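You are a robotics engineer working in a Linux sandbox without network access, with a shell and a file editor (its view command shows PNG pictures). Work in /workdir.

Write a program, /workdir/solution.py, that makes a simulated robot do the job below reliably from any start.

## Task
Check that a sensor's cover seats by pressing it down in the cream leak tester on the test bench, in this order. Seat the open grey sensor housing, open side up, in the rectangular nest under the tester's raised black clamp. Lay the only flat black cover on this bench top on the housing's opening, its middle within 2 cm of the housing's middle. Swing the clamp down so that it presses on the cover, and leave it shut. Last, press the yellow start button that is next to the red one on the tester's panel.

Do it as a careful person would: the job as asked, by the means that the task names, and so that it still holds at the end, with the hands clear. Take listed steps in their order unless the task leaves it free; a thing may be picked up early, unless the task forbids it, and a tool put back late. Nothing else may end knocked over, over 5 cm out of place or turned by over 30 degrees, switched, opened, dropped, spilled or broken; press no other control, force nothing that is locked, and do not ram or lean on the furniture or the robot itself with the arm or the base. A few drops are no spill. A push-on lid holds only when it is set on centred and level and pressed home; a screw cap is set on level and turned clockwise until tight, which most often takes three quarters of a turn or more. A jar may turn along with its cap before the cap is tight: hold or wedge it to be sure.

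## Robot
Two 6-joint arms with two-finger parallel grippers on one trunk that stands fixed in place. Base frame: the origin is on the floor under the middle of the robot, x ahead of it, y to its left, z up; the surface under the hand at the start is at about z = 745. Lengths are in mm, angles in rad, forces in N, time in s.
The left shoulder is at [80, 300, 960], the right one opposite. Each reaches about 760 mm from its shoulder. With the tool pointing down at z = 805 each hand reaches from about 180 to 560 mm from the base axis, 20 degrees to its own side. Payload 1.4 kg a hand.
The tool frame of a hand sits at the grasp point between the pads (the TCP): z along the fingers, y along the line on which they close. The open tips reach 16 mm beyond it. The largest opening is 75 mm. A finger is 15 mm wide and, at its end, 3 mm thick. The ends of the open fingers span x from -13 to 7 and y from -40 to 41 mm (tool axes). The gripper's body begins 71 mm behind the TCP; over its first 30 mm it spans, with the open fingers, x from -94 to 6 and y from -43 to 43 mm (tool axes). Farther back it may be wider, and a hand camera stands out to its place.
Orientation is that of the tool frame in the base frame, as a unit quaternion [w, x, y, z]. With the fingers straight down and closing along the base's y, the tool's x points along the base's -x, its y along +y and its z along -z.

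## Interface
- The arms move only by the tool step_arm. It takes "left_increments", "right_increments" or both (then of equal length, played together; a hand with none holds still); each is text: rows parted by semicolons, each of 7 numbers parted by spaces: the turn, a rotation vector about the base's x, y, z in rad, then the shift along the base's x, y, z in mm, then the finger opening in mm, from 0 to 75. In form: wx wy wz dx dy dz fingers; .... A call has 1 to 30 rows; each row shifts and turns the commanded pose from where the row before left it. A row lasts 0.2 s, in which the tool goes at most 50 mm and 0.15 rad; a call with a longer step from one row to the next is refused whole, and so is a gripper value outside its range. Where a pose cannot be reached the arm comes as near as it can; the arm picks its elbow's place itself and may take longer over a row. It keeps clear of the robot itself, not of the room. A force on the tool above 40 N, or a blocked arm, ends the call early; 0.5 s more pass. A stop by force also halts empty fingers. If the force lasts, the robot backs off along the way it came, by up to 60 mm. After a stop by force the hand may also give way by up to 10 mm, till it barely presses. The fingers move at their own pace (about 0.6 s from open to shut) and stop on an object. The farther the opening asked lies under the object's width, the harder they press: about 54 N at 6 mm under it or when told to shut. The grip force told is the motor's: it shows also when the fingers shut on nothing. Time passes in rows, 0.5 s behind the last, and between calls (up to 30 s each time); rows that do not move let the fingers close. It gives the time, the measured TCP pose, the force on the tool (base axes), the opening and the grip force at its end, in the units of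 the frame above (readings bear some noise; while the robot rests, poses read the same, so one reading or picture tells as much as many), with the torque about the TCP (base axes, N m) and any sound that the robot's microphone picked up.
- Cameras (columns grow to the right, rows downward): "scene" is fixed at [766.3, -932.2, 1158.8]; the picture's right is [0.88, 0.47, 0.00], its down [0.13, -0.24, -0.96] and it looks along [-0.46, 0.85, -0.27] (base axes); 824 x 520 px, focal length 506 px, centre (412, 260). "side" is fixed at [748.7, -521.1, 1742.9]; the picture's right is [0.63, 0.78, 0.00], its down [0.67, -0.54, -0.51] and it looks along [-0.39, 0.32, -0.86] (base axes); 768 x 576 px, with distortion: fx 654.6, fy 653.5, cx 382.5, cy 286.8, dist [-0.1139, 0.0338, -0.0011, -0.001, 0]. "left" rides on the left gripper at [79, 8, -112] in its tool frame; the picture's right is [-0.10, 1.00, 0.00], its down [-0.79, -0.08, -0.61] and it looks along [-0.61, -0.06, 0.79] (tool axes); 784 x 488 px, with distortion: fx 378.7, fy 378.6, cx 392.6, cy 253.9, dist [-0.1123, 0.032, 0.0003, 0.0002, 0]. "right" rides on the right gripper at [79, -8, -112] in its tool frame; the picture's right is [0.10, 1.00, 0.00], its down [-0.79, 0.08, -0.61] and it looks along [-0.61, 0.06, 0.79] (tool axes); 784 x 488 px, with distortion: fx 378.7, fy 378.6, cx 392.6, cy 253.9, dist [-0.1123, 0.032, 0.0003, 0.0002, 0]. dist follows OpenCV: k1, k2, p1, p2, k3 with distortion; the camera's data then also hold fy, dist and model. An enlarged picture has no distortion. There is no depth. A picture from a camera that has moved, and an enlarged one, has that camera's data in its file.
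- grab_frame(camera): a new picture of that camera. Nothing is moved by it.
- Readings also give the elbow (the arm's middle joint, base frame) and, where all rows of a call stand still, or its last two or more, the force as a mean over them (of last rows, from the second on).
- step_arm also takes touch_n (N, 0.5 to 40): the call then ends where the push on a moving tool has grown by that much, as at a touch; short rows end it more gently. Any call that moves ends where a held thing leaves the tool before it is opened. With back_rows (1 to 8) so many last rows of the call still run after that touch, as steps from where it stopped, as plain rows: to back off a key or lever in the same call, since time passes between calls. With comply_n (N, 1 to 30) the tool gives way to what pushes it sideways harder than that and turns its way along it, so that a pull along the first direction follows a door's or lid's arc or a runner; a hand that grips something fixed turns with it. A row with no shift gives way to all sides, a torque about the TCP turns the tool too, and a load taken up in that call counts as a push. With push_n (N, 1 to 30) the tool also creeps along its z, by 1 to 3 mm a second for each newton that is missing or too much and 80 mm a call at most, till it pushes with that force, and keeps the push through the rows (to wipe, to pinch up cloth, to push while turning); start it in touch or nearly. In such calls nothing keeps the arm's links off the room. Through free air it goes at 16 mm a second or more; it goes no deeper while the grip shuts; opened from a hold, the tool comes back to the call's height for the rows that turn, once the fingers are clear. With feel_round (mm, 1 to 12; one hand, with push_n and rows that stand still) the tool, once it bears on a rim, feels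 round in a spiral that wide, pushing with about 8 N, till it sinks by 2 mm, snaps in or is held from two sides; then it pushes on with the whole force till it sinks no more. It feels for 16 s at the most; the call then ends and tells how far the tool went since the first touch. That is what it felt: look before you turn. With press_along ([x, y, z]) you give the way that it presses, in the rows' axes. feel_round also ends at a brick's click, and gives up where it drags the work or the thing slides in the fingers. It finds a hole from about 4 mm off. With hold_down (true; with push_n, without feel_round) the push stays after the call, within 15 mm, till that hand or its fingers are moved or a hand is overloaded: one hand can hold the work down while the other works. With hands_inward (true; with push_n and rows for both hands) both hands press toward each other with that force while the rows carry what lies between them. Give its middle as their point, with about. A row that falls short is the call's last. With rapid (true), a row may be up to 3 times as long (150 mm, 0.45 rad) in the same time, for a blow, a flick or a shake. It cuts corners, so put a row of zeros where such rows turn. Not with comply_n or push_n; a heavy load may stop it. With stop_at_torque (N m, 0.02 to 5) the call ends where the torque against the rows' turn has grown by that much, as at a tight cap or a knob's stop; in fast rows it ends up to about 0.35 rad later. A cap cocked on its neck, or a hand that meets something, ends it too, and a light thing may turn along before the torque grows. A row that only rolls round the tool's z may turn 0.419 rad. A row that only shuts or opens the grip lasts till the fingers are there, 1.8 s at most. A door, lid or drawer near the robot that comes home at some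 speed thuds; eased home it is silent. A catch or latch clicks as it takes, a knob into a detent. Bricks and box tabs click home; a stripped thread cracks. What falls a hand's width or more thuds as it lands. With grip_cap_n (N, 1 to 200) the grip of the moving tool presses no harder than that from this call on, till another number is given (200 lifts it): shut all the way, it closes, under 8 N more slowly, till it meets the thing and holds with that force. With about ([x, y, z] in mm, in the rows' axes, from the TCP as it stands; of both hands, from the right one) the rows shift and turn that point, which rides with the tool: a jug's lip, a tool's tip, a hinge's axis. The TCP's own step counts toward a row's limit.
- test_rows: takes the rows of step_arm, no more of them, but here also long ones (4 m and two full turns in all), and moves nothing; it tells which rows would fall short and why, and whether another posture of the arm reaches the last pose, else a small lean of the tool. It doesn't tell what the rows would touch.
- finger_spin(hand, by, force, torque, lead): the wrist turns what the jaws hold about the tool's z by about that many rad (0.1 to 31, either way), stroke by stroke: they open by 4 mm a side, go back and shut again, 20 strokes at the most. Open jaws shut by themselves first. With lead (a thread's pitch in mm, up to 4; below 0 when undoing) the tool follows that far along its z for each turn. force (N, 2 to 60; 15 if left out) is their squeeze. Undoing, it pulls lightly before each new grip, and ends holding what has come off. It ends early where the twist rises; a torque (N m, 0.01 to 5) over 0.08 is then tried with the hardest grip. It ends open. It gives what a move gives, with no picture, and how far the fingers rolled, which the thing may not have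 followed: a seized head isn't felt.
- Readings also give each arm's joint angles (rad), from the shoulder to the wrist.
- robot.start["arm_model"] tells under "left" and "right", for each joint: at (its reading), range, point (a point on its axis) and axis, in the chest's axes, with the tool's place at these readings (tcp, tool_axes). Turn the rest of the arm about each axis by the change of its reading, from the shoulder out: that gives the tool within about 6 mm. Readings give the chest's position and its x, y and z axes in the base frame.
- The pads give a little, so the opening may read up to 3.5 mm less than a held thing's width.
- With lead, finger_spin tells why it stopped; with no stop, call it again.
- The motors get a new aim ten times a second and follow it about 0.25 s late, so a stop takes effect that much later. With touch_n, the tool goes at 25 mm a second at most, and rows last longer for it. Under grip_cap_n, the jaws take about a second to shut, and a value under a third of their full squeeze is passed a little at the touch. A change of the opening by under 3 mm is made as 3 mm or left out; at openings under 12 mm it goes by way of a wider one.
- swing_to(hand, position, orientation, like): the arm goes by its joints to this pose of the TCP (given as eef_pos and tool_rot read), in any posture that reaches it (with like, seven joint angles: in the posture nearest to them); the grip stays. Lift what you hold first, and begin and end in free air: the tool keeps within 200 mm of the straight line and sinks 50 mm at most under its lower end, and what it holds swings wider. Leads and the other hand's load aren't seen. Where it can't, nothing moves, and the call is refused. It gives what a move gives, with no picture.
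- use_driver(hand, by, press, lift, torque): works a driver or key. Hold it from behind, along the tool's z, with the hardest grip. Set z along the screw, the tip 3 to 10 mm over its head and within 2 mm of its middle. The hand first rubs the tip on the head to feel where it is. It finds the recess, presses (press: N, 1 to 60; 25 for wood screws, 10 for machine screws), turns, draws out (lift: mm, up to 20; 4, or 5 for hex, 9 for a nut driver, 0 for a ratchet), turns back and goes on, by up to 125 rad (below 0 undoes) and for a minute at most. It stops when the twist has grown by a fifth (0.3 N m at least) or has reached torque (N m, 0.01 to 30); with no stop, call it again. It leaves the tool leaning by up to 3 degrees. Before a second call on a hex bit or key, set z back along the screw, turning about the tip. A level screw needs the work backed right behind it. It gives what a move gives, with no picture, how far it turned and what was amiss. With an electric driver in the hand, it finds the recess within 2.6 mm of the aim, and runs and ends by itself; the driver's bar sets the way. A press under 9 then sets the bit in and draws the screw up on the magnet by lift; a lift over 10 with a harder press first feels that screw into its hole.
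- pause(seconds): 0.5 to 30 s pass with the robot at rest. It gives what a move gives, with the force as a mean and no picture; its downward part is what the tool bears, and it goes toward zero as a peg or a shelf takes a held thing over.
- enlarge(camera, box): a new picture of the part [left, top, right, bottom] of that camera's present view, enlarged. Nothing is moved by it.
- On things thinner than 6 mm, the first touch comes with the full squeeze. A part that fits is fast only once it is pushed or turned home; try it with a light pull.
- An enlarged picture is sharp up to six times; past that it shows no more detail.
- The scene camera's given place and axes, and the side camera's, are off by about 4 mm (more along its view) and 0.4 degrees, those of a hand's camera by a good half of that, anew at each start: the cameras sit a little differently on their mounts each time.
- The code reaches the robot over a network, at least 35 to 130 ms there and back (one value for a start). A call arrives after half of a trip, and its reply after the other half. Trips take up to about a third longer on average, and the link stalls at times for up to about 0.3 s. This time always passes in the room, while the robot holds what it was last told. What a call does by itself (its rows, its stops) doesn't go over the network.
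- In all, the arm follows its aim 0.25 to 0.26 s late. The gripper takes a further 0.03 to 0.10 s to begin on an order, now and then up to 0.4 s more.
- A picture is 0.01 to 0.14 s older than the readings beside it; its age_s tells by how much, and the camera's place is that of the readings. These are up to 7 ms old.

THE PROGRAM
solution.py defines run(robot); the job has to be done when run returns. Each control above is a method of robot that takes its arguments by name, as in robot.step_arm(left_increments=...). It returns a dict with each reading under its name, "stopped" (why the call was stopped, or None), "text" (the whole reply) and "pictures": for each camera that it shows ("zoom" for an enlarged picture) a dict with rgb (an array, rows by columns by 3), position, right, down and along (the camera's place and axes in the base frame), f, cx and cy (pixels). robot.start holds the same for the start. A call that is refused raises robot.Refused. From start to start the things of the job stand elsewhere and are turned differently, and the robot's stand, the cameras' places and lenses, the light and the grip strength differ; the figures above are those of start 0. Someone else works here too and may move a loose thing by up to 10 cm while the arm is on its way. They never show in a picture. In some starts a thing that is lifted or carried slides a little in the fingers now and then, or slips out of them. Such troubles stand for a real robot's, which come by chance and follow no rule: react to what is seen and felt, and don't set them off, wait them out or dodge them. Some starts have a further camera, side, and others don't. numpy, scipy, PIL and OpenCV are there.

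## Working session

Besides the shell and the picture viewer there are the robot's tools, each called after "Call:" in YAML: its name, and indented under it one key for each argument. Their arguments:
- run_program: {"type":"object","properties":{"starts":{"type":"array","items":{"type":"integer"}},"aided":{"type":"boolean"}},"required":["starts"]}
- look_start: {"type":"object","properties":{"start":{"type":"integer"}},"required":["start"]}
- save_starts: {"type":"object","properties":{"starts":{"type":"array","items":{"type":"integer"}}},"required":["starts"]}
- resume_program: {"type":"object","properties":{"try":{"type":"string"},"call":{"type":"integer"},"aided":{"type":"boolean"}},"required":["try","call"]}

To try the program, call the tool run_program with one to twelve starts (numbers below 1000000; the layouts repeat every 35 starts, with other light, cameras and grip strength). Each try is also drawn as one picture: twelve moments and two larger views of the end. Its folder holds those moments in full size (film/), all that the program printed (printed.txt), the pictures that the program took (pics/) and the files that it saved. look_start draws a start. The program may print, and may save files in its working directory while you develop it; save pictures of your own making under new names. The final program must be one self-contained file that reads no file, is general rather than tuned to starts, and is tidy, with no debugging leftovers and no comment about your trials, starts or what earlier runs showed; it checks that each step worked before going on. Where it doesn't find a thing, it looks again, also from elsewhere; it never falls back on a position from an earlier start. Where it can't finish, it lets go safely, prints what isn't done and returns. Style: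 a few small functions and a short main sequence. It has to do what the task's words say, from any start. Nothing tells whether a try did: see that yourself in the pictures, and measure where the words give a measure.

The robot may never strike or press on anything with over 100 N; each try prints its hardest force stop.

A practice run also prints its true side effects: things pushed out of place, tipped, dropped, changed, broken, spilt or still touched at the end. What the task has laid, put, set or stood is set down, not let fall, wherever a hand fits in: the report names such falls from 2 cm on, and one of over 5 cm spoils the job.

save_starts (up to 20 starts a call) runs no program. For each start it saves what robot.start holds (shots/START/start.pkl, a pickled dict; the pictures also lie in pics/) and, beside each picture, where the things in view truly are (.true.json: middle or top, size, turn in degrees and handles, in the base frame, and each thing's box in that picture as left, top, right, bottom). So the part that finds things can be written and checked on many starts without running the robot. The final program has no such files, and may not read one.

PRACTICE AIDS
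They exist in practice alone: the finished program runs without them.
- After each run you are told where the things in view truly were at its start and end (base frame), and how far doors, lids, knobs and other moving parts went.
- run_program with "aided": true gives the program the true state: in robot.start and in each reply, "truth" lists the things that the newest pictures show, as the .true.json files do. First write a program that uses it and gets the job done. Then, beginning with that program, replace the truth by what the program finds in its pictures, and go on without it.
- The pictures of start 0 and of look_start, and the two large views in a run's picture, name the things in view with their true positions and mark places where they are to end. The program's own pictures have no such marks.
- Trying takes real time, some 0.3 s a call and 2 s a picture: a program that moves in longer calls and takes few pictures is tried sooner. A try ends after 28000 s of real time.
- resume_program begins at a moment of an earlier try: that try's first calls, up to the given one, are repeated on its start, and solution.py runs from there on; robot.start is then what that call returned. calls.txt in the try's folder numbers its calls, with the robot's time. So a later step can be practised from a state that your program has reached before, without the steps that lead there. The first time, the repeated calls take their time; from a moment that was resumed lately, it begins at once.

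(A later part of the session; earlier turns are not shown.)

```bash
cd /workdir && wc -l dev/core.py && sed -n 1,420p dev/core.py
```

```text
985 dev/core.py
"""Seat the sensor housing and its cover in the leak tester, shut the clamp and press start.

Everything is planned in the work frame. Its origin lies on the bench top under the middle of the
nest, x points toward the tester's panel, y to the left and z up. Lengths are in mm and poses are
4 x 4 matrices. The hand cameras find things by fitting edge models to their pictures, and each
picture of the tester's fixture also corrects what the arm believes about its own joints.
"""
from contextlib import suppress
from itertools import combinations, product

import cv2
import numpy as np
from numpy.linalg import inv, norm
from scipy.spatial.transform import Rotation

DEGREE = np.pi / 180
TIP = 16            # how far the fingertips reach beyond the tool's origin
WIDE = 75           # largest opening of the fingers
WIDTH = 52          # width of the housing and the cover, across which both are gripped
BENCH_FRONT = -195
CARRY_HEIGHT = 46
LEAST_SEEN = 0.18   # share of a shape's edges that has to be in view
GOOD_MATCH = 0.68   # share of those that the picture has to show


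class Trouble(Exception):
    """The job cannot be carried on."""


# ------------------------------------------------------------------------------------ poses

def frame(shift=(0, 0, 0), turn=(0, 0, 0)):
    pose = np.eye(4)
    pose[:3, :3] = cv2.Rodrigues(np.array(turn, float))[0]
    pose[:3, 3] = shift
    return pose


def level(x, y, z, yaw=0):
    return frame((x, y, z), (0, 0, yaw * DEGREE))


def hand_at(point, yaw=0, pitch=0):
    """The pose with the fingertips at a point; with a pitch they lean away from the camera."""
    return level(*point, yaw) @ frame(turn=(0, np.pi - pitch * DEGREE, 0)) @ frame((0, 0, -TIP))


def shifted(pose, x=0, y=0, z=0):
    return frame((x, y, z)) @ pose


def nudged(pose, steps, pivot=None):
    """The pose after a step (shift and turn in work axes) about its origin or another pivot."""
    pivot = pose[:3, 3] if pivot is None else pivot
    moves = np.tile(np.eye(4), steps.shape[:-1] + (1, 1))
    moves[..., :3, :3] = Rotation.from_rotvec(steps[..., 3:]).as_matrix()
    moves[..., :3, 3] = pivot + steps[..., :3] - moves[..., :3, :3] @ pivot
    return moves @ pose


def step_to(goal, pose):
    turn = cv2.Rodrigues(goal[:3, :3] @ pose[:3, :3].T)[0].ravel()
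    return np.r_[goal[:3, 3] - pose[:3, 3], turn]


def apply(pose, points):
    return points @ pose[:3, :3].T + pose[:3, 3]


def tips(hand):
    return apply(hand, np.array([0, 0, TIP]))


def tilt(pose):
    return np.arccos(min(1, pose[2, 2])) / DEGREE


def doubts(shift, turn):
    """The covariance of a step, from its spreads in mm and in degrees."""
    return np.diag(np.r_[np.ones(3) * shift, np.ones(3) * turn * DEGREE]) ** 2


# ------------------------------------------------------------------------------------ shapes

def block(x, y, z):
    """A box given by its extent along each axis, as its lowest and highest corner."""
    return np.array([x, y, z], float).T


def rectangle(x, y, z):
    corners = np.array([(x[0], y[0], z), (x[1], y[0], z), (x[1], y[1], z), (x[0], y[1], z)], float)
    return list(zip(corners, np.roll(corners, -1, axis=0)))


def uprights(x, y, z):
    return [(np.array([a, b, z[0]]), np.array([a, b, z[1]])) for a in x for b in y]


def box_edges(box):
    x, y, z = box.T
    return rectangle(x, y, z[0]) + rectangle(x, y, z[1]) + uprights(x, y, z)


def walls(outer, inner, z):
    (a, b), (c, d) = outer, inner
    return [block((-a, -c), (-b, b), z), block((c, a), (-b, b), z),
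            block((-a, a), (-b, -d), z), block((-a, a), (d, b), z)]


def sampled(edges, spacing):
    """Points along the edges, each with the direction of its edge."""
    samples = []
    for start, end in edges:
        count = max(2, int(norm(end - start) / spacing))
        samples += [(start + (end - start) * (i + 0.5) / count, (end - start) / norm(end - start))
                    for i in range(count)]
    return np.array(samples, np.float32)


class Shape:
    """A thing as the camera knows it: its top outline, its other edges and its solid boxes."""

    def __init__(self, name, outline, edges, solids, spacing, plain=False):
        self.name, self.solids, self.plain = name, np.array(solids), plain
        self.outline = sampled(outline, 3 * spacing)
        self.edges = sampled(outline + edges, spacing)
        self.height = self.solids[:, 1, 2].max()


LONG, SHORT = (-36, 36), (-26, 26)
PLATE = block((-91, 128.5), (-100, 100), (0, 22))
NEST = block((-38.1, 38.1), (-59.4, 59.4), (22, 36.2))
RECESS = (-30.2, 30.2), (-52, 52)
POST = block((71.6, 99.4), (-30, 30), (22, 73))
RAISED_CLAMP = [block((74, 98), (-23, 23), (71, 190)), block((50, 80), (-33, 33), (142, 190))]
NEIGHBOURS = [block((180, 500), (-290, 85), (0, 600)),          # the tester's cabinet
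              block((15, 300), (145, 405), (0, 60)), block((45, 300), (145, 405), (0, 100)),
              block((75, 300), (125, 420), (0, 245)),           # parts bins and their shelf
              block((-85, 300), (415, 750), (0, 85)), block((0, 300), (450, 700), (0, 600))]  # press
FURNITURE = np.array([PLATE, NEST, POST] + RAISED_CLAMP + NEIGHBOURS)
FLOOR = 30          # height of the nest's floor

FIXTURE = Shape(
    "fixture",
    rectangle(*PLATE.T[:2], 22) + rectangle(*NEST.T[:2], 36.2),
    rectangle(*PLATE.T[:2], 2.2) + rectangle(*NEST.T[:2], 22) + box_edges(POST)
    + rectangle(*RECESS, 36.2) + rectangle(*RECESS, FLOOR),
    [PLATE, POST] + RAISED_CLAMP + NEIGHBOURS + walls((38.1, 59.4), (30.2, 52), (22, 36.2)), 4)
HOUSING = Shape(
    "housing",
    rectangle(LONG, SHORT, 22),
    rectangle((-33, 33), (-23, 23), 22) + rectangle((-33, 33), (-23, 23), 3)
    + rectangle(LONG, SHORT, 0) + uprights(LONG, SHORT, (0, 22)),
    walls((36, 26), (33, 23), (0, 22)) + [block(LONG, SHORT, (0, 3)),
                                          block((-48, -36), (-11, 11), (0, 17)),
                                          block((36, 48), (-11, 11), (0, 17))], 2.5)
COVER = Shape(
    "cover", rectangle(LONG, SHORT, 3), rectangle(LONG, SHORT, 0),
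    [block(LONG, SHORT, (0, 3))], 2.5, plain=True)

PAD = block((-106, -65), (-32, 32), (-26, -3.6))    # these three as seen from the clamp's hinge
LEVER = block((-104, 0), (-22, 22), (-4, 5))
HANDLE = block((-102, -88), (-7.5, 7.5), (5, 44))
CLAMP = Shape("clamp", box_edges(PAD), box_edges(LEVER) + box_edges(HANDLE),
              [PAD, LEVER, HANDLE], 3, plain=True)
RAISED = 85
PANEL = 178         # x of the buttons' faces


def clamp_at(angle):
    return frame((85, 0, 81), (0, angle * DEGREE, 0))


def hand_pieces(opening):
    """The hand as convex pieces in the tool frame: first those that its own camera can see."""
    def piece(*corners):
        return np.array(corners, float)

    seen = [piece(*product((7, -30), (-opening / 2 - 25, -opening / 2 + 35), (-62, -72))),
            piece(*product((2, -30), (-45, 45), (-69, -85)))]
    for side in (-1, 1):
        mirror, shift = np.array([1, side, 1]), np.array([0, opening / 2, 0])
        knuckle = [(7, 8, -12), (7, 0, -12), (-26, 0, -12), (-26, 5, -12)]
        seen += [(piece(*knuckle, *product((7, -7), (0, 3), (TIP,))) + shift) * mirror,
                 (piece(*knuckle, (7, 25, -50), (7, 25, -71), (7, 0, -71), (-55, 0, -50),
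                        (-55, 25, -71)) + shift) * mirror]
    unseen = [piece(*product((-94, 6), (-43, 43), (-71, -88))),
              piece(*product((-76, -12), (-32, 32), (-88, -190))),
              piece(*product((66, 102), (-22, 22), (-104, -138)))]
    return seen, unseen


def hand_points(opening):
    seen, unseen = hand_pieces(opening)
    return np.array([a + (b - a) * share for piece in seen + unseen
                     for a, b in combinations(piece, 2) for share in (0, 1 / 3, 2 / 3, 1)])


def clearance(points, boxes=FURNITURE):
    """The least gap between the points and the boxes; below zero where they overlap."""
    gaps = np.maximum(boxes[:, None, 0] - points, points - boxes[:, None, 1])
    return (norm(np.maximum(gaps, 0), axis=2) + np.minimum(gaps.max(axis=2), 0)).min()


def blocked(points, eye, boxes, behind=False):
    """Which points have a box between them and the eye, or also behind them."""
    ray = eye - points + 1e-6
    ends = (boxes[:, :, None] + np.array([0.3, -0.3])[:, None, None] - points) / ray
    enter, leave = ends.min(axis=1).max(axis=2), ends.max(axis=1).min(axis=2)
    return ((enter < leave) & ((leave > 0) | behind) & (enter < 1)).any(axis=0)


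# ------------------------------------------------------------------------------------ vision

def camera_pose(shot):
    u, _, vt = np.linalg.svd(np.array([shot["right"], shot["down"], shot["along"]]).T)
    pose = frame(shot["position"])
    pose[:3, :3] = u @ vt
    return pose


def lookup(image, pixels):
    pixels = np.asarray(pixels, np.float32)
    flat = pixels.reshape(len(pixels), -1, 2)
    values = cv2.remap(image, flat, None, cv2.INTER_LINEAR, borderMode=cv2.BORDER_REPLICATE)
    return values.reshape(pixels.shape[:-1] + image.shape[2:])


class View:
    """A hand camera's picture, the pose it was taken from, and what stands in its way."""

    def __init__(self, shot, hand, mount, opening):
        self.shot, self.hand, self.mount, self.blockers = shot, hand, mount, []
        self.colour = cv2.GaussianBlur(shot["rgb"].astype(np.float32), (0, 0), 0.7)
        log = np.log(self.colour + 12)
        self.tones = np.dstack([log.mean(axis=2), 1.5 * (log[..., 1] - log[..., 0])])
        fingers = np.zeros(log.shape[:2], np.uint8)
        for piece in hand_pieces(opening)[0]:
            corners = self.lens(apply(inv(mount), piece)).astype(np.int32)
            cv2.fillPoly(fingers, [cv2.convexHull(corners)], 1)
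        self.free = 1 - cv2.dilate(fingers, np.ones((15, 15), np.uint8)).astype(np.float32)
        self.free[:5] = self.free[-5:] = self.free[:, :5] = self.free[:, -5:] = 0

    @property
    def camera(self):
        return self.hand @ self.mount

    def lens(self, points):
        """Pixels of points given in the camera's frame."""
        shot, depth = self.shot, np.maximum(points[..., 2], 10)
        k1, k2, p1, p2, k3 = (float(k) for k in shot.get("dist", np.zeros(5)))
        x, y = np.clip(points[..., 0] / depth, -3, 3), np.clip(points[..., 1] / depth, -3, 3)
        r2 = x * x + y * y
        gain = 1 + r2 * (k1 + r2 * (k2 + r2 * k3))
        u = x * gain + 2 * p1 * x * y + p2 * (r2 + 2 * x * x)
        v = y * gain + 2 * p2 * x * y + p1 * (r2 + 2 * y * y)
        return np.stack([shot["cx"] + shot["f"] * u, shot["cy"] + shot.get("fy", shot["f"]) * v], -1)

    def pixels(self, points):
        return self.lens(apply(inv(self.camera), points))

    def traces(self, samples, poses):
        """Pixels and unit normals of edge samples, for each of the poses of their shape."""
        into = (inv(self.camera) @ poses).astype(np.float32)
        turn = np.swapaxes(into[..., :3, :3], -1, -2)
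        points = samples[:, 0] @ turn + into[..., None, :3, 3]
        pixels = self.lens(points)
        along = self.lens(points + samples[:, 1] @ turn) - pixels
        along /= norm(along, axis=-1, keepdims=True) + 1e-6
        return pixels, np.stack([along[..., 1], -along[..., 0]], -1)

    def visible(self, shape, pose):
        """The edge samples in plain view; of a plain shape only those on its silhouette."""
        own, eye = shape.edges[:, 0], self.camera[:3, 3]
        points = apply(pose, own)
        seen = lookup(self.free, self.pixels(points)) > 0.9
        seen &= ~blocked(own, apply(inv(pose), eye), shape.solids, shape.plain)
        for other, place in self.blockers:
            if other is not shape:
                seen &= ~blocked(apply(inv(place), points), apply(inv(place), eye), other.solids)
        return shape.edges[seen]

    def slopes(self, blur):
        smooth = cv2.GaussianBlur(self.tones, (0, 0), blur)
        return np.dstack([cv2.Sobel(smooth, -1, 1, 0), cv2.Sobel(smooth, -1, 0, 1)]) * (blur / 8)


def edge_match(view, slopes, samples, poses):
    """For each pose, how well the picture's edges run along the samples, from 0 to 1."""
    pixels, normals = view.traces(samples, poses)
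    slope, nx, ny = lookup(slopes, pixels), normals[..., :1], normals[..., 1:]
    across = norm(slope[..., :2] * nx + slope[..., 2:] * ny, axis=-1)
    along = norm(slope[..., :2] * ny - slope[..., 2:] * nx, axis=-1)
    strength = np.maximum(across - along, 0)
    free = lookup(view.free, pixels)
    return (free * strength / (strength + 0.04) + (1 - free) * 0.3).mean(axis=-1)


def nearest_edges(view, pixels, normals, radius):
    """How far along each normal the nearest clear edge lies, and whether there is one."""
    places = np.arange(-radius - 1, radius + 1.01, 0.5)
    tangents = normals[:, ::-1] * (1, -1)
    patch = (pixels[:, None, None] + normals[:, None, None] * places[:, None, None]
             + tangents[:, None, None] * np.arange(-2, 3)[:, None])
    profile = lookup(view.colour, patch).mean(axis=2)
    rise = norm(profile[:, 2:] - profile[:, :-2], axis=2) / norm(profile.mean(axis=1) + 12, axis=1)[:, None]
    before, here, after = rise[:, :-2], rise[:, 1:-1], rise[:, 2:]
    at = places[2:-2] + 0.25 * (before - after) / np.minimum(before + after - 2 * here, -1e-6)
    peak = (here >= after) & (here > before) & (here > 0.025)
    merit = peak * np.minimum(here, 0.15) * np.exp(-0.5 * (np.clip(at, -50, 50) / (0.6 * radius)) ** 2)
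    best = np.arange(len(pixels)), merit.argmax(axis=1)
    return np.where(peak[best], at[best], 0), peak[best]


def sift(view, samples, pose, doubt, pivot):
    """Try many steps from a pose at random; returns the few that match the picture best."""
    samples = samples[np.linspace(0, len(samples) - 1, 100).astype(int)]
    random = np.random.default_rng(0)

    def draw(count):
        return random.multivariate_normal(np.zeros(6), doubt, count)

    def score(steps, blur):
        return edge_match(view, view.slopes(blur), samples, nudged(pose, steps, pivot))

    steps = draw(6000) * random.choice((0.5, 1, 2), (6000, 1))
    steps = steps[np.argsort(-score(steps, 4))[:24]]
    for blur, size in ((3, 0.3), (3, 0.2), (2, 0.12), (2, 0.07)):
        trials = steps[:, None] + np.r_[np.zeros((1, 6)), draw(79) * size]
        scores = score(trials.reshape(-1, 6), blur).reshape(len(steps), -1)
        steps = trials[np.arange(len(steps)), scores.argmax(axis=1)]
    return steps[np.argsort(-scores.max(axis=1))[:3]]


def refine(view, shape, pose, doubt, pivot, step):
    """Draw a shape's edges onto the nearest edges in the picture, beginning with a step."""
    prior = inv(4 * doubt)
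    for radius in (6, 4, 3, 2, 2):
        now = nudged(pose, step, pivot)
        samples = view.visible(shape, now)
        if len(samples) < LEAST_SEEN * len(shape.edges):
            return step, doubt, 0.0
        pixels, normals = view.traces(samples, now)
        away, found = nearest_edges(view, pixels, normals, radius)
        points = apply(now, samples[:, 0].astype(float))
        moves = list(np.eye(3)) + [np.cross(axis, points - pivot - step[:3]) for axis in np.eye(3)]
        flows = [view.pixels(points + move * 1e-3) - view.pixels(points) for move in moves]
        slope, change = (np.array(flows) * normals).sum(axis=2).T * 1e3, np.zeros(6)
        for _ in range(5):
            weight = found / (1 + ((away - slope @ change) / (radius / 4)) ** 2) / 1.5 ** 2
            firmness = slope.T @ (weight[:, None] * slope) + prior
            change = np.linalg.solve(firmness, slope.T @ (weight * away) - prior @ step)
        step = step + change
    share = (found & (abs(away - slope @ change) < 1)).mean()
    return step, inv(firmness), share - 0.01 * step @ prior @ step


def fit(view, shape, pose, doubt, pivot=None):
    """Fit a shape near a pose that is known up to the covariance doubt.

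    Returns the fitted pose, its covariance and the share of its edges that were found.
    """
    pivot = pose[:3, 3] if pivot is None else pivot
    samples = view.visible(shape, pose)
    if len(samples) < LEAST_SEEN * len(shape.edges) / 2:
        return pose, doubt, 0.0
    fits = [refine(view, shape, pose, doubt, pivot, step)
            for step in (np.zeros(6), *sift(view, samples, pose, doubt, pivot))]
    step, left, quality = max(fits, key=lambda result: result[2])
    return nudged(pose, step, pivot), left, quality


def is_mat(colour):
    return (colour[..., 1] > 1.35 * colour[..., 0]) & (colour[..., 1] > colour[..., 2])


def likely_poses(view, shape, places, yaws, count):
    """The level poses at distinct places whose outline matches the picture best."""
    pixels = view.pixels(places + (0, 0, shape.outline[:, 0, 2].max()))
    places = places[(lookup(view.free, pixels[None])[0] > 0.5)
                    & ~is_mat(lookup(view.colour, pixels[None])[0])]
    if not len(places):
        return []
    blur = np.clip(900 / np.median(norm(places - view.camera[:3, 3], axis=1)), 2, 4)
    slopes, poses, scores = view.slopes(blur), [], []
    for yaw in yaws:
        poses.append(np.tile(level(0, 0, 0, yaw), (len(places), 1, 1)))
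        poses[-1][:, :3, 3] = places
        scores.append(edge_match(view, slopes, shape.outline, poses[-1]))
    poses, scores, best = np.concatenate(poses), np.concatenate(scores), []
    while len(best) < count and scores.max() > 0.35:
        best.append(poses[scores.argmax()])
        scores[norm(poses[:, :2, 3] - best[-1][:2, 3], axis=1) < 12] = 0
    return best


def top_spread(view, pose, height):
    """How patchy a part's top is beyond a smooth shading, and how bright it is beside the mat."""
    spots = np.array(list(product(range(-32, 33, 4), range(-22, 23, 4), [height])), float)
    pixels = view.pixels(apply(pose, spots))
    seen = lookup(view.free, pixels) > 0.9
    if seen.mean() < 0.3:
        return np.inf, np.inf
    tones, spots = lookup(view.tones, pixels)[seen, 0], spots[seen]
    tones = np.minimum(tones, np.percentile(tones, 94))
    patches = tones - spots @ np.linalg.lstsq(spots, tones, rcond=None)[0]
    mat = view.tones[..., 0][is_mat(view.colour) & (view.free > 0)]
    brightness = np.median(tones) - np.percentile(mat, 75) if len(mat) > 500 else -1
    return np.ptp(np.percentile(patches, (8, 92))), brightness


def match(view, part, guess, loose):
    """The part's pose near a guess and the quality of the match, which is 0 for anything else."""
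    doubt = doubts(7, 7) if loose else doubts((8, 8, 3), np.array([1, 1, 6]))
    pose, _, quality = fit(view, part, guess, doubt)
    spread, brightness = top_spread(view, pose, part.height)
    looks_black = spread < 0.3 and brightness < -0.35
    return pose, quality * (looks_black == part.plain)
```

```bash
cd /workdir && sed -n 420,900p dev/core.py; cat dev/debug.py dev/build.sh dev/tclamp.py
```

```text
def support(x, y):
    """The height of what lies under points of the bench."""
    def over(box):
        return (box[0, 0] < x) & (x < box[1, 0]) & (box[0, 1] < y) & (y < box[1, 1])
    return np.select([over(NEST), over(PLATE)], [FLOOR + 3, PLATE[1, 2]], 0)


def is_near_fixture(pose):
    return clearance(pose[None, :3, 3], PLATE[None]) < 50


def spot(view, part, guess):
    """The part's pose if the picture shows it near the guess, else None."""
    pose, quality = match(view, part, guess, is_near_fixture(guess))
    return pose if quality > GOOD_MATCH else None


def find(view, part):
    """The part's pose wherever on the bench the picture shows it, else None."""
    x, y = np.array(list(product(range(-215, 160, 4), range(-480, 440, 4))), float).T
    places = np.c_[x, y, support(x, y)]
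    places = places[~blocked(places + (0, 0, part.height), view.camera[:3, 3], FURNITURE[2:])]
    found = [match(view, part, guess, is_near_fixture(guess))
             for guess in likely_poses(view, part, places, range(0, 180, 6), 8)]
    pose, quality = max(found, key=lambda result: result[1], default=(None, 0))
    return pose if quality > GOOD_MATCH else None


def clamp_angle(view):
    """The angle at which the clamp's silhouette matches the picture best."""
    slopes = view.slopes(1.5)

    def score(angle):
        samples = view.visible(CLAMP, clamp_at(angle))
        return edge_match(view, slopes, samples, clamp_at(angle)) if len(samples) > 30 else 0
    return max(np.arange(0, RAISED + 1, 1.0), key=score)


def buttons(view, mask):
    """The places on the panel of the round patches in a mask that have a button's size."""
    y, z = np.meshgrid(np.arange(-150, 100), np.arange(170, 340))
    places = np.dstack([np.full(y.shape, PANEL), y, z]).astype(float)
    pixels = view.pixels(places)
    patches = (lookup(mask.astype(np.float32), pixels) * lookup(view.free, pixels) > 0.5)
    count, labels = cv2.connectedComponents(patches.astype(np.uint8))
    spots = [places[labels == label] for label in range(1, count)]
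    return [spot.mean(axis=0) for spot in spots
            if len(spot) > 150 and (np.ptp(spot, axis=0)[1:] < 36).all()]


def start_button(view):
    """The middle of the yellow button that is next to a red one, else None."""
    r, g, b = np.moveaxis(view.colour, 2, 0)
    reds = buttons(view, (r > 1.9 * g) & (r > 50))
    yellows = buttons(view, (b < 0.5 * g) & (0.55 * r < g) & (g < 1.15 * r) & (r > 50))
    return next((yellow for yellow in yellows for red in reds
                 if norm(yellow - red) < 90 and abs(yellow[2] - red[2]) < 15), None)


# ------------------------------------------------------------------------------------ arms

FRICTION = np.array([0.1, 0.45, 0.2, 0.15, 0.2, 0.2]) * DEGREE   # by which each joint trails
STIFFNESS = np.array([80, 80, 80, 10, 10, 10]) * 1000.0          # of each joint, in N mm per rad
LIMIT_MARGIN = np.array([3, 3, 26, 3, 3, 3]) * DEGREE
MISREADING = np.array([0.5, 0.7, 1, 3, 2, 2.5]) * DEGREE         # spread of each joint's offset
PLAY = doubts(2, 0.5)


class Arm:
    """One arm: where its hand truly is, and how to bring it to a pose in the work frame."""

    def __init__(self, robot, side):
        model = robot.start["arm_model"][side]
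        chest = np.array(robot.start["chest position"])
        self.robot, self.side, self.reply = robot, side, robot.start
        self.real = [i for i, (low, high) in enumerate(model["range"]) if high > low]
        self.zero, limits, points, axes = (np.array(model[key], float)[self.real]
                                           for key in ("at", "range", "point", "axis"))
        self.limits, self.points, self.axes = limits.T, points + chest, axes / norm(axes, axis=1)[:, None]
        self.tool = frame(model["tcp"] + chest, cv2.Rodrigues(np.array(model["tool_axes"]).T)[0])
        self.stand = frame((-520, 150, -745))               # the base frame in the work frame
        self.offsets, self.play = np.zeros(6), np.zeros(6)  # lasting and passing reading errors
        self.doubt = np.diag(np.r_[MISREADING, 200, 200, 4, 1.5 * DEGREE]) ** 2
        self.home = self.command = self.joints
        hand, slope = self.chain(self.joints)
        self.anchor = slope[:3]     # at the start the hand's place is read well despite the offsets
        self.mount = inv(hand) @ camera_pose(robot.start["pictures"][side])
        self.opening, self.load, self.held, self.surveyed = WIDE, None, None, False

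    def reading(self, name):
        return self.reply[f"{self.side}_{name}"]

    @property
    def joints(self):
        return np.array(self.reading("joint angles"))[self.real]

    @property
    def pose(self):
        return self.locate(self.joints)[0]

    def chain(self, joints, link=np.eye(4)):
        """The hand's pose at these joint angles, and how it changes with each of them."""
        points, axes = [], []
        for point, axis, angle in zip(self.points, self.axes, joints - self.zero):
            points.append(apply(link, point))
            axes.append(link[:3, :3] @ axis)
            hinge = frame(turn=axis * angle)
            hinge[:3, 3] = point - hinge[:3, :3] @ point
            link = link @ hinge
        pose = link @ self.tool
        return pose, np.c_[np.cross(axes, pose[:3, 3] - points), axes].T

    def locate(self, joints):
        link = self.stand @ frame(-self.anchor @ self.offsets)
        pose, slope = self.chain(joints + self.offsets, link)
        return nudged(pose, self.play), slope

    def bearing(self, pose):
        """The direction from the shoulder to the hand, and the hand's yaw beside it."""
        x, y = (pose[:3, 3] - apply(self.stand, self.points[0]))[:2]
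        direction, yaw = np.arctan2(y, x), np.arctan2(-pose[0, 1], pose[1, 1])
        return direction, (yaw - direction + np.pi) % (2 * np.pi) - np.pi

    def solve(self, goal, joints=None):
        """The joint angles that come nearest to a pose, and by how far they miss it."""
        if joints is None:
            direction, yaw = self.bearing(goal)
            joints = np.r_[direction, self.zero[1:5], -yaw]
        low, high = self.limits[0] + LIMIT_MARGIN, self.limits[1] - LIMIT_MARGIN
        scale, joints = np.array([1, 1, 1, 150, 150, 150]), np.clip(joints, low, high)
        for _ in range(25):
            pose, slope = self.locate(joints)
            error, slope = step_to(goal, pose) * scale, slope * scale[:, None]
            pull = slope.T @ error
            slope[:, ((joints <= low) & (pull < 0)) | ((joints >= high) & (pull > 0))] = 0
            change = np.linalg.solve(slope.T @ slope + 25 * np.eye(6), slope.T @ error)
            joints = np.clip(joints + change / max(1, abs(change).max() / 0.4), low, high)
            if abs(change).max() < 3e-4:
                break
        return joints, norm(error)

    def between(self, start, goal, pace):
        """Poses along a straight line, easing in and out and turning the way the wrist allows."""
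        turn = sum(self.bearing(goal)) - sum(self.bearing(start))
        rest = step_to(nudged(goal, np.r_[np.zeros(5), -turn]), start)
        count = int(max(norm(rest[:3]), 250 * np.hypot(turn, norm(rest[3:]))) / pace) + 3
        shares = 0.5 - 0.5 * np.cos(np.pi * np.arange(1, count + 1) / count)
        return [nudged(nudged(start, rest * share), np.r_[np.zeros(5), turn * share]) for share in shares]

    def send(self, aims):
        """Command these joint angles in turn. False if the robot stopped early."""
        rows = []
        for aim in np.clip(aims, *self.limits):
            step = step_to(self.chain(aim)[0], self.chain(self.command)[0])
            count = int(max(norm(step[:3]) / 45, norm(step[3:]) / 0.14)) + 1
            row = np.r_[step[3:] / count, step[:3] / count, self.opening]
            rows += [" ".join(f"{value:.5f}" for value in row)] * count
            self.command = aim
        for first in range(0, len(rows), 30):
            text = "; ".join(rows[first:first + 30])
            self.reply = self.robot.step_arm(**{self.side + "_increments": text})
            if self.reply["stopped"] or "out of reach" in self.reply["text"]:
                self.halt()
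                return False
        return True

    def halt(self):
        """Command the very pose that the arm is in, so that the command is known again."""
        self.command = self.joints
        with suppress(self.robot.Refused):
            self.reply = self.robot.swing_to(
                hand=self.side, position=self.reading("eef_pos"),
                orientation=self.reading("tool_rot"), like=self.reading("joint angles"))

    def trace(self, path, pace):
        """The joint angles along a path, beginning with the present ones."""
        joints = [self.joints]
        for leg in zip((self.pose, *path), path):
            for pose in self.between(*leg, pace):
                joints.append(self.solve(pose, joints[-1])[0])
        return np.array(joints)

    def move(self, *path, pace=25):
        """Follow a path through free air, leading the joints that go far by their friction."""
        joints, lead, aims = self.trace(path, pace), self.command - self.joints, []
        going = np.ptp(joints, axis=0) > 0.6 * DEGREE
        for last, aim in zip(joints, joints[1:]):
            way = np.sign(aim - last) * going * (abs(aim - last) > 0.03 * DEGREE)
            lead = np.where(way == 0, lead, way * np.clip(way * lead, FRICTION, 1.5 * FRICTION))
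            aims.append(aim + lead)
        done = self.send(aims)
        # No joint lags this far in free air: the robot has changed the command by itself.
        self.command = np.where(abs(self.command - self.joints) > 2 * DEGREE, self.joints, self.command)
        return done

    def push(self, *path, force=(0, 0, 0), pace=8):
        """Follow a path against a load, adding to the force that the joints bear already."""
        joints = self.trace(path, pace)[1:]
        strain = self.locate(joints[-1])[1][:3].T @ force / STIFFNESS
        ramp = np.linspace(0, 1, len(joints) + 1)[1:, None]
        return self.send(joints + self.command - self.joints + ramp * strain)

    def settle(self, goal, within=1.5, tries=4, pace=10):
        """Move to a pose and correct until the readings agree with it."""
        for _ in range(tries):
            if norm(step_to(goal, self.pose) * (1, 1, 1, 60, 60, 60)) < within:
                break
            if not self.move(goal, pace=pace):
                return False
        return True

    def grip(self, opening):
        self.opening = opening
        return self.send([self.command] * 3)

    def snapshot(self):
        shot = self.robot.grab_frame(camera=self.side)["pictures"][self.side]
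        return View(shot, self.pose, self.mount, self.reading("gripper_width"))

    def calibrate(self, view):
        """Correct the arm's model by where the picture shows the fixture, if it does."""
        fixture, noise, quality = fit(view, FIXTURE, np.eye(4), doubts(4, 1), view.hand[:3, 3])
        if quality < GOOD_MATCH:
            return False
        seen, self.play = inv(fixture) @ view.hand, np.zeros(6)
        pose, slope = self.locate(self.joints)
        slope[:3] -= self.anchor
        slope = np.c_[slope, np.eye(6)[:, :3], np.r_[-pose[1, 3], pose[0, 3], 0, 0, 0, 1]]
        weights, miss = inv(slope @ self.doubt @ slope.T + PLAY + noise), step_to(seen, pose)
        gain = self.doubt @ slope.T @ weights
        change, self.doubt = gain @ miss, self.doubt - gain @ slope @ self.doubt
        self.offsets = self.offsets + change[:6]
        self.stand = frame(change[6:9], (0, 0, change[9])) @ self.stand
        view.hand = nudged(seen, -noise @ weights @ miss)
        self.play = step_to(view.hand, self.pose)
        return True

    def look(self, *blockers):
        view = self.snapshot()
        view.blockers = [(FIXTURE, np.eye(4)), *blockers]
        if self.load:
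            view.blockers.append((self.load, view.hand @ self.held))
        view.calibrated = self.calibrate(view)
        return view

    def travel(self, goal):
        """Go to a pose, drawing back from the furniture on the way as far as it needs."""
        start, points = self.pose, hand_points(self.opening)
        if self.load:
            points = np.r_[points, apply(self.held, self.load.outline[:, 0])]

        def cost(path):
            legs = zip([start] + path, path)
            poses = [pose for leg in legs for pose in self.between(*leg, 20)]
            return sum(1 + max(0, 20 - clearance(apply(pose, points))) ** 2 / 20 for pose in poses)

        paths = [[shifted(start, x=-a)] * (a > 0) + [shifted(goal, x=-b)] * (b > 0) + [goal]
                 for a, b in product((0, 45, 90), repeat=2)]
        return self.move(*min(paths, key=cost))

    def rest(self):
        """Withdraw to a little above and behind where the hand began."""
        place = shifted(self.locate(self.home)[0], x=-30, z=40)
        if norm(step_to(place, self.pose)[:3]) > 75:
            self.travel(place)


# ------------------------------------------------------------------------------------ planning

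def opening_at(pose):
    """How wide the fingers may open round a part; there is little room under the clamp."""
    return WIDTH + 12 if is_near_fixture(pose) else WIDE


def grips(part):
    """Ways to hold a part across its width: their cost and the hand's pose in the part's frame."""
    for pitch, yaw in product((0, 10, -10, 20, 30), (0, 180)):
        depth = (0 if part.plain else 10) + 7 * abs(np.sin(pitch * DEGREE))
        yield abs(pitch) * (2 if part.plain else 1), hand_at((0, 0, depth), yaw, pitch)


def effort(arm, pose, opening):
    """How awkward a pose is: near the joints' limits or the furniture, or out of reach."""
    joints, miss = arm.solve(pose)
    if miss > 1:
        return np.inf
    room = np.minimum(joints - arm.limits[0], arm.limits[1] - joints) - LIMIT_MARGIN
    gap = clearance(apply(pose, hand_points(opening)))
    return max(0, 15 - room.min() / DEGREE) + max(0, 15 - gap) + 10 * max(0, -gap)


def cheapest(options):
    return min(options, key=lambda option: option[0], default=(np.inf,))


def transfer(arm, pose, goal, ways):
    """The best way for an arm to take a part from a pose to a goal, either way round."""
    options = []
    for cost, grip in ways:
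        cost += effort(arm, pose @ grip, opening_at(pose))
        if cost < np.inf:
            options += [(cost + effort(arm, end @ grip, WIDTH), arm, grip, end)
                        for end in (goal, goal @ level(0, 0, 0, 180))]
    return cheapest(options)


def relay(arms, part, pose, goal):
    """The best way to set a part down at a free place from which the right arm can finish."""
    takes = sorted(((cost + effort(arm, pose @ grip, opening_at(pose)), arm, grip)
                    for arm in arms for cost, grip in grips(part)), key=lambda take: take[0])[:3]
    options = []
    for x, y, yaw in product((-145, -110), range(0, 300, 35), range(0, 180, 20)):
        place = level(x, -y if part.plain else y, 0, yaw)
        outline = apply(place, part.outline[:, 0] * (1.35, 1.6, 0))
        if clearance(outline) < 12 or outline[:, 0].min() < BENCH_FRONT:
            continue
        onward = transfer(arms[0], place, goal, list(grips(part))[:2])[0]
        onward += norm(place[:2, 3] - pose[:2, 3]) / 40
        options += [(onward + cost + effort(arm, end @ grip, WIDE), arm, grip, end)
                    for cost, arm, grip in takes if onward + cost < np.inf
                    for end in (place, place @ level(0, 0, 0, 180))]
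    return cheapest(options)


def plan(arms, part, pose, goal):
    """The arm, the grip and the place for the next move of a part toward its goal."""
    best = transfer(arms[0], pose, goal, grips(part))
    if best[0] > 35:
        cost, *way = relay(arms, part, pose, goal)
        best = cheapest([best, (cost + 20, *way)])
    if best[0] == np.inf:
        raise Trouble(f"the {part.name} is out of reach")
    return best[1:]


# ------------------------------------------------------------------------------------ steps

def survey(arm):
    """Find the fixture, which ties the arm to the work frame. Returns the picture that shows it."""
    places = np.array(list(product(range(-180, 180, 6), range(-350, 350, 6), [0])), float)
    y, yaw = (0, 0) if arm.side == "right" else (260, -30)
    for back, aside, z in ((220, 0, 270), (200, -50, 200), (220, -150, 270), (220, 100, 250)):
        arm.move(hand_at((-back, y + aside, z), yaw, 12))
        view = arm.snapshot()
        view.blockers = [(FIXTURE, np.eye(4))]
        fits = [fit(view, FIXTURE, guess, doubts((8, 8, 15), 3))
                for guess in likely_poses(view, FIXTURE, places, np.arange(-15, 16, 2.5), 4)]
        fixture, _, quality = max(fits, key=lambda result: result[2], default=(None, None, 0))
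        if quality > GOOD_MATCH:
            view.hand = inv(fixture) @ view.hand
            arm.surveyed = arm.calibrate(view)
        if arm.surveyed:
            return view
    raise Trouble("the tester's nest is not to be seen")


def ready(arms, arm):
    """Make room for an arm, and tie it to the work frame before its first use."""
    arms[arm is arms[0]].rest()
    if not arm.surveyed:
        survey(arm)


def search(arms, part, view, blockers):
    """Find a part, in a picture at hand or else from lookouts above the bench."""
    pose = find(view, part)
    right, left = arms
    lookouts = [(right, -220, -60, 270), (left, -230, 260, 270), (right, -220, -260, 270),
                (right, -170, 30, 170), (right, -230, -100, 150), (left, -270, 220, 170),
                (left, -170, 260, 200), (right, -130, -260, 200)]
    while pose is None and lookouts:
        arm, *point = lookouts.pop(0)
        ready(arms, arm)
        arm.travel(hand_at(point, pitch=12))
        pose = find(arm.look(*blockers), part)
    if pose is None:
        raise Trouble(f"the {part.name} is not to be seen")
    return pose


def stand_off(arm, pose):
    """Poses that lead up from the given one, first back from anything that overhangs it."""
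    points, rise = hand_points(arm.opening), np.clip(120 - tips(pose)[2], 0, 55)
    for back in (0, 30, 60, 90):
        low, high = shifted(pose, x=-back), shifted(pose, x=-back, z=rise)
        if clearance(apply(high, points)) > 12:
            break
    return low, high


def in_hand(arm, view):
    """Measure how the part lies in the fingers. False if it is no longer there."""
    if not WIDTH - 6 < arm.reading("gripper_width") < WIDTH + 4:
        return False
    pose, quality = match(view, arm.load, view.hand @ arm.held, True)
    if quality > GOOD_MATCH:
        arm.held = inv(view.hand) @ pose
    return True


def take(arm, part, pose, grip, blockers):
    """Grip a part, looking at it again at each stage of the way down."""
    def above():
        return shifted(pose @ grip, z=part.height + 8 - tips(grip)[2])

    arm.opening = opening_at(pose)
    arm.travel(stand_off(arm, above())[1])
    pose = spot(arm.look(*blockers), part, pose)
    if pose is None:
        return False
    arm.move(stand_off(arm, above())[0], above(), pace=20)
    pose = spot(arm.look(*blockers), part, pose)
    if pose is None or not arm.settle(above(), 2):
        return False
    arm.settle(shifted(pose @ grip, z=-3 * part.plain), 1.5, 3, pace=8)
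    view = arm.look(*blockers)
    pose = spot(view, part, pose)
    if pose is None or norm(step_to(pose @ grip, view.hand)[:3]) > 7:
        return False
    arm.grip(WIDTH - 12)
    arm.load, arm.held = part, inv(grip)
    arm.move(shifted(arm.pose, z=15), pace=8)
    return in_hand(arm, arm.look(*blockers))


def steer(arm, goal, within, blockers):
    """Bring the held part to a pose by sight, as near as it will go. False if it was lost."""
    for _ in range(4):
        arm.settle(goal @ inv(arm.held), 1.2, 3, pace=8)
        view = arm.look(*blockers)
        if not in_hand(arm, view):
            return False
        if norm(step_to(goal, view.hand @ arm.held) * (1, 1, 0.6, 20, 20, 50)) < within:
            break
    return True


def put(arm, goal, blockers):
    """Carry the held part low over the bench to a goal and set it down there."""
    def hand(pose, height):
        return shifted(pose, z=height - pose[2, 3]) @ inv(arm.held)

    on_fixture = goal[2, 3] > 0
    entry, hover = shifted(goal, x=-75 * on_fixture), max(goal[2, 3], NEST[1, 2] * on_fixture) + 7
    arm.move(hand(arm.pose @ arm.held, max(CARRY_HEIGHT, (arm.pose @ arm.held)[2, 3])), pace=15)
    arm.travel(hand(entry, CARRY_HEIGHT))
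    if not in_hand(arm, arm.look(*blockers)):
        return False
    arm.settle(hand(entry, hover + 3), 2.5)
    arm.move(hand(goal, hover + 3), pace=15)
    within = 2 if on_fixture else 6
    return (steer(arm, shifted(goal, z=hover - goal[2, 3]), within, blockers)
            and steer(arm, shifted(goal, z=-1 if on_fixture else -3), within, blockers))


def let_go(arm, part):
    """Open the fingers a little, lift them over the part and draw them back."""
    rise = part.height + 8 - tips(inv(arm.held))[2] if arm.load else 15
    if arm.load:
        arm.grip(WIDTH + 8)
    arm.load = None
    clear = shifted(arm.pose, z=rise)
    arm.settle(clear, 2, 3, pace=6)
    arm.move(*stand_off(arm, clear), pace=15)
    arm.grip(WIDE)


def lies_at(pose, goal):
    """Whether a part lies flat at its goal, either way round."""
    away = pose[:3, 3] - goal[:3, 3]
    return (norm(away[:2]) < 6 and abs(away[2]) < 3 and tilt(pose) < 3.5
            and abs(pose[:3, 0] @ goal[:3, 1]) < np.sin(8 * DEGREE))


def bring(arms, part, goal, view, blockers):
    """Move a part to its goal, taking it up again as often as it needs. Returns where it lies."""
    for _ in range(8):
        pose = spot(view, part, goal)
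        if pose is None:
            pose = search(arms, part, view, blockers)


# ---- development logging (not part of the final program)
import pickle as _pk, sys as _sys, time as _time, traceback as _tb
np.set_printoptions(precision=1, suppress=True, linewidth=200)
_LOG = []; _OUT = []; _VIEWS = []
def _p(*a): _OUT.append(' '.join(str(x) for x in a))
def _d(T):
    if T is None: return 'None'
    return '(%.1f %.1f %.1f | yaw %.1f tilt %.1f)' % (*T[:3, 3], np.degrees(np.arctan2(-T[0, 1], T[1, 1])), np.degrees(np.arccos(min(1, abs(T[2, 2])))))
def _short(x):
    if isinstance(x, np.ndarray) and x.shape == (4, 4): return _d(x)
    if isinstance(x, Shape): return x.name
    if isinstance(x, Arm): return x.side
    if isinstance(x, View): return 'v%d' % getattr(x, 'n', -1)
    if isinstance(x, (tuple, list)): return '[' + ', '.join(_short(y) for y in x) + ']'
    if isinstance(x, (float, np.floating)): return '%.2f' % x
    return str(x)
def _wrap(name, enter=False):
    if name not in globals(): return
    f = globals()[name]
    def g(*a, **k):
        if enter: _p('>>', name, *[_short(x) for x in a])
        t = _time.time(); r = f(*a, **k)
        _p('<<' if enter else '  ', name, *([] if enter else [_short(x) for x in a]), '->', _short(r), '%.1fs' % (_time.time() - t) if _time.time() - t > 1.5 else ''); return r
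    globals()[name] = g
for _n in ('take', 'put', 'steer', 'let_go', 'bring', 'search', 'shut_clamp', 'press_start', 'swing_clamp', 'press', 'survey'): _wrap(_n, True)
for _n in ('plan', 'find', 'lies_at', 'clamp_angle', 'start_button', 'hook_angle'): _wrap(_n)
_match = match
def match(view, part, guess, *a, **k):
    r = _match(view, part, guess, *a, **k)
    if hasattr(view, 'rec'): view.rec['match'].append((part.name, guess, r[0], r[1], a, _sys._getframe(1).f_code.co_name))
    if _sys._getframe(1).f_code.co_name in ('spot', 'in_hand'):
        _p('    match', part.name, _d(r[0]), 'q %.2f' % r[1], 'top %.2f %.2f' % top_spread(view, r[0], part.height), 'in tool', (inv(view.hand) @ r[0])[:3, 3])
    return r
_snap = Arm.snapshot
def _snapshot(self):
    v = _snap(self); v.n = len(_VIEWS) + 1
    v.rec = dict(n=v.n, side=self.side, shot=dict(v.shot), hand0=v.hand.copy(), hand=v.hand.copy(), mount=self.mount, w=self.reading('gripper_width'), joints=self.joints, match=[], by=_sys._getframe(2).f_code.co_name, truth=_LAST.get('truth'), blockers=[])
    _VIEWS.append(v.rec); return v
Arm.snapshot = _snapshot
_cal = Arm.calibrate
_fit = fit; _Q = [0]
def fit(*a, **k):
    r = _fit(*a, **k); _Q[0] = r[2]; return r
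def _calibrate(self, view):
    h = view.hand.copy(); r = _cal(self, view); s = step_to(view.hand, h)
    view.rec.update(hand=view.hand.copy(), hand0=h, ok=r, q=_Q[0], blockers=[(b.name, p) for b, p in view.blockers])
    _p('  look v%d' % view.n, self.side, _d(view.hand), 'fix q %.2f' % _Q[0], *(('corr', s[:3], s[3:] / DEGREE, 'play', self.play[:3], 'off', self.offsets / DEGREE) if r else ()))
    return r
Arm.calibrate = _calibrate
_move = Arm.move
def _mv(self, *path, **k):
    r = _move(self, *path, **k); e = step_to(path[-1], self.pose)
    _p('     move', self.side[0], len(path), _d(path[-1]), 'err', e[:3], '%.1f' % (norm(e[3:]) / DEGREE), 'F', np.round(self.reading('ft_force')), 'w', self.reading('gripper_width'), 't', self.reply['clock'])
    return r
Arm.move = _mv
_push = Arm.push
def _ps(self, *path, **k):
    r = _push(self, *path, **k); e = step_to(path[-1], self.pose)
    _p('     push', tips(self.pose), 'err', e[:3], e[3:] / DEGREE, 'F', np.round(self.reading('ft_force')), 'lag', (self.command - self.joints) / DEGREE, 't', self.reply['clock'])
    return r
Arm.push = _ps
_LAST = {}
class _Robot:
    def __init__(s, r): s.r = r; s.start = r.start; s.Refused = r.Refused; s.n = 0
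    def __getattr__(s, name):
        f = getattr(s.r, name)
        def g(**k):
            r = f(**k); s.n += 1
            if 'truth' in r: _LAST['truth'] = r['truth']
            heard = [l for l in r['text'].split('\n') if 'heard' in l or 'out of reach' in l]
            if r.get('stopped') or heard: _p('  !! call', s.n, r.get('stopped'), heard)
            _LOG.append((name, k, {a: b for a, b in r.items() if a != 'pictures'})); return r
        return g
_run = run
def run(robot):
    try: _run(_Robot(robot))
    except Exception: _p(_tb.format_exc()); print(_tb.format_exc()[-600:])
    open('trace.txt', 'w').write('\n'.join(_OUT) + '\n')
    for v in _VIEWS: v['shot']['rgb'] = cv2.imencode('.png', v['shot']['rgb'])[1]
    _pk.dump(dict(views=_VIEWS, calls=_LOG, start={k: v for k, v in robot.start.items() if k != 'pictures'}), open('log.pkl', 'wb'))
#!/bin/sh
cd /workdir && cat dev/core.py dev/debug.py > solution.py && python3 -c "import solution"


def run(robot):
    arms = right, left = Arm(robot, "right"), Arm(robot, "left")
    survey(right)
    right.travel(hand_at((-100, 0, 90), -90, 0))
    right.look()
    shut_clamp(right, [])
    press_start(right)
```

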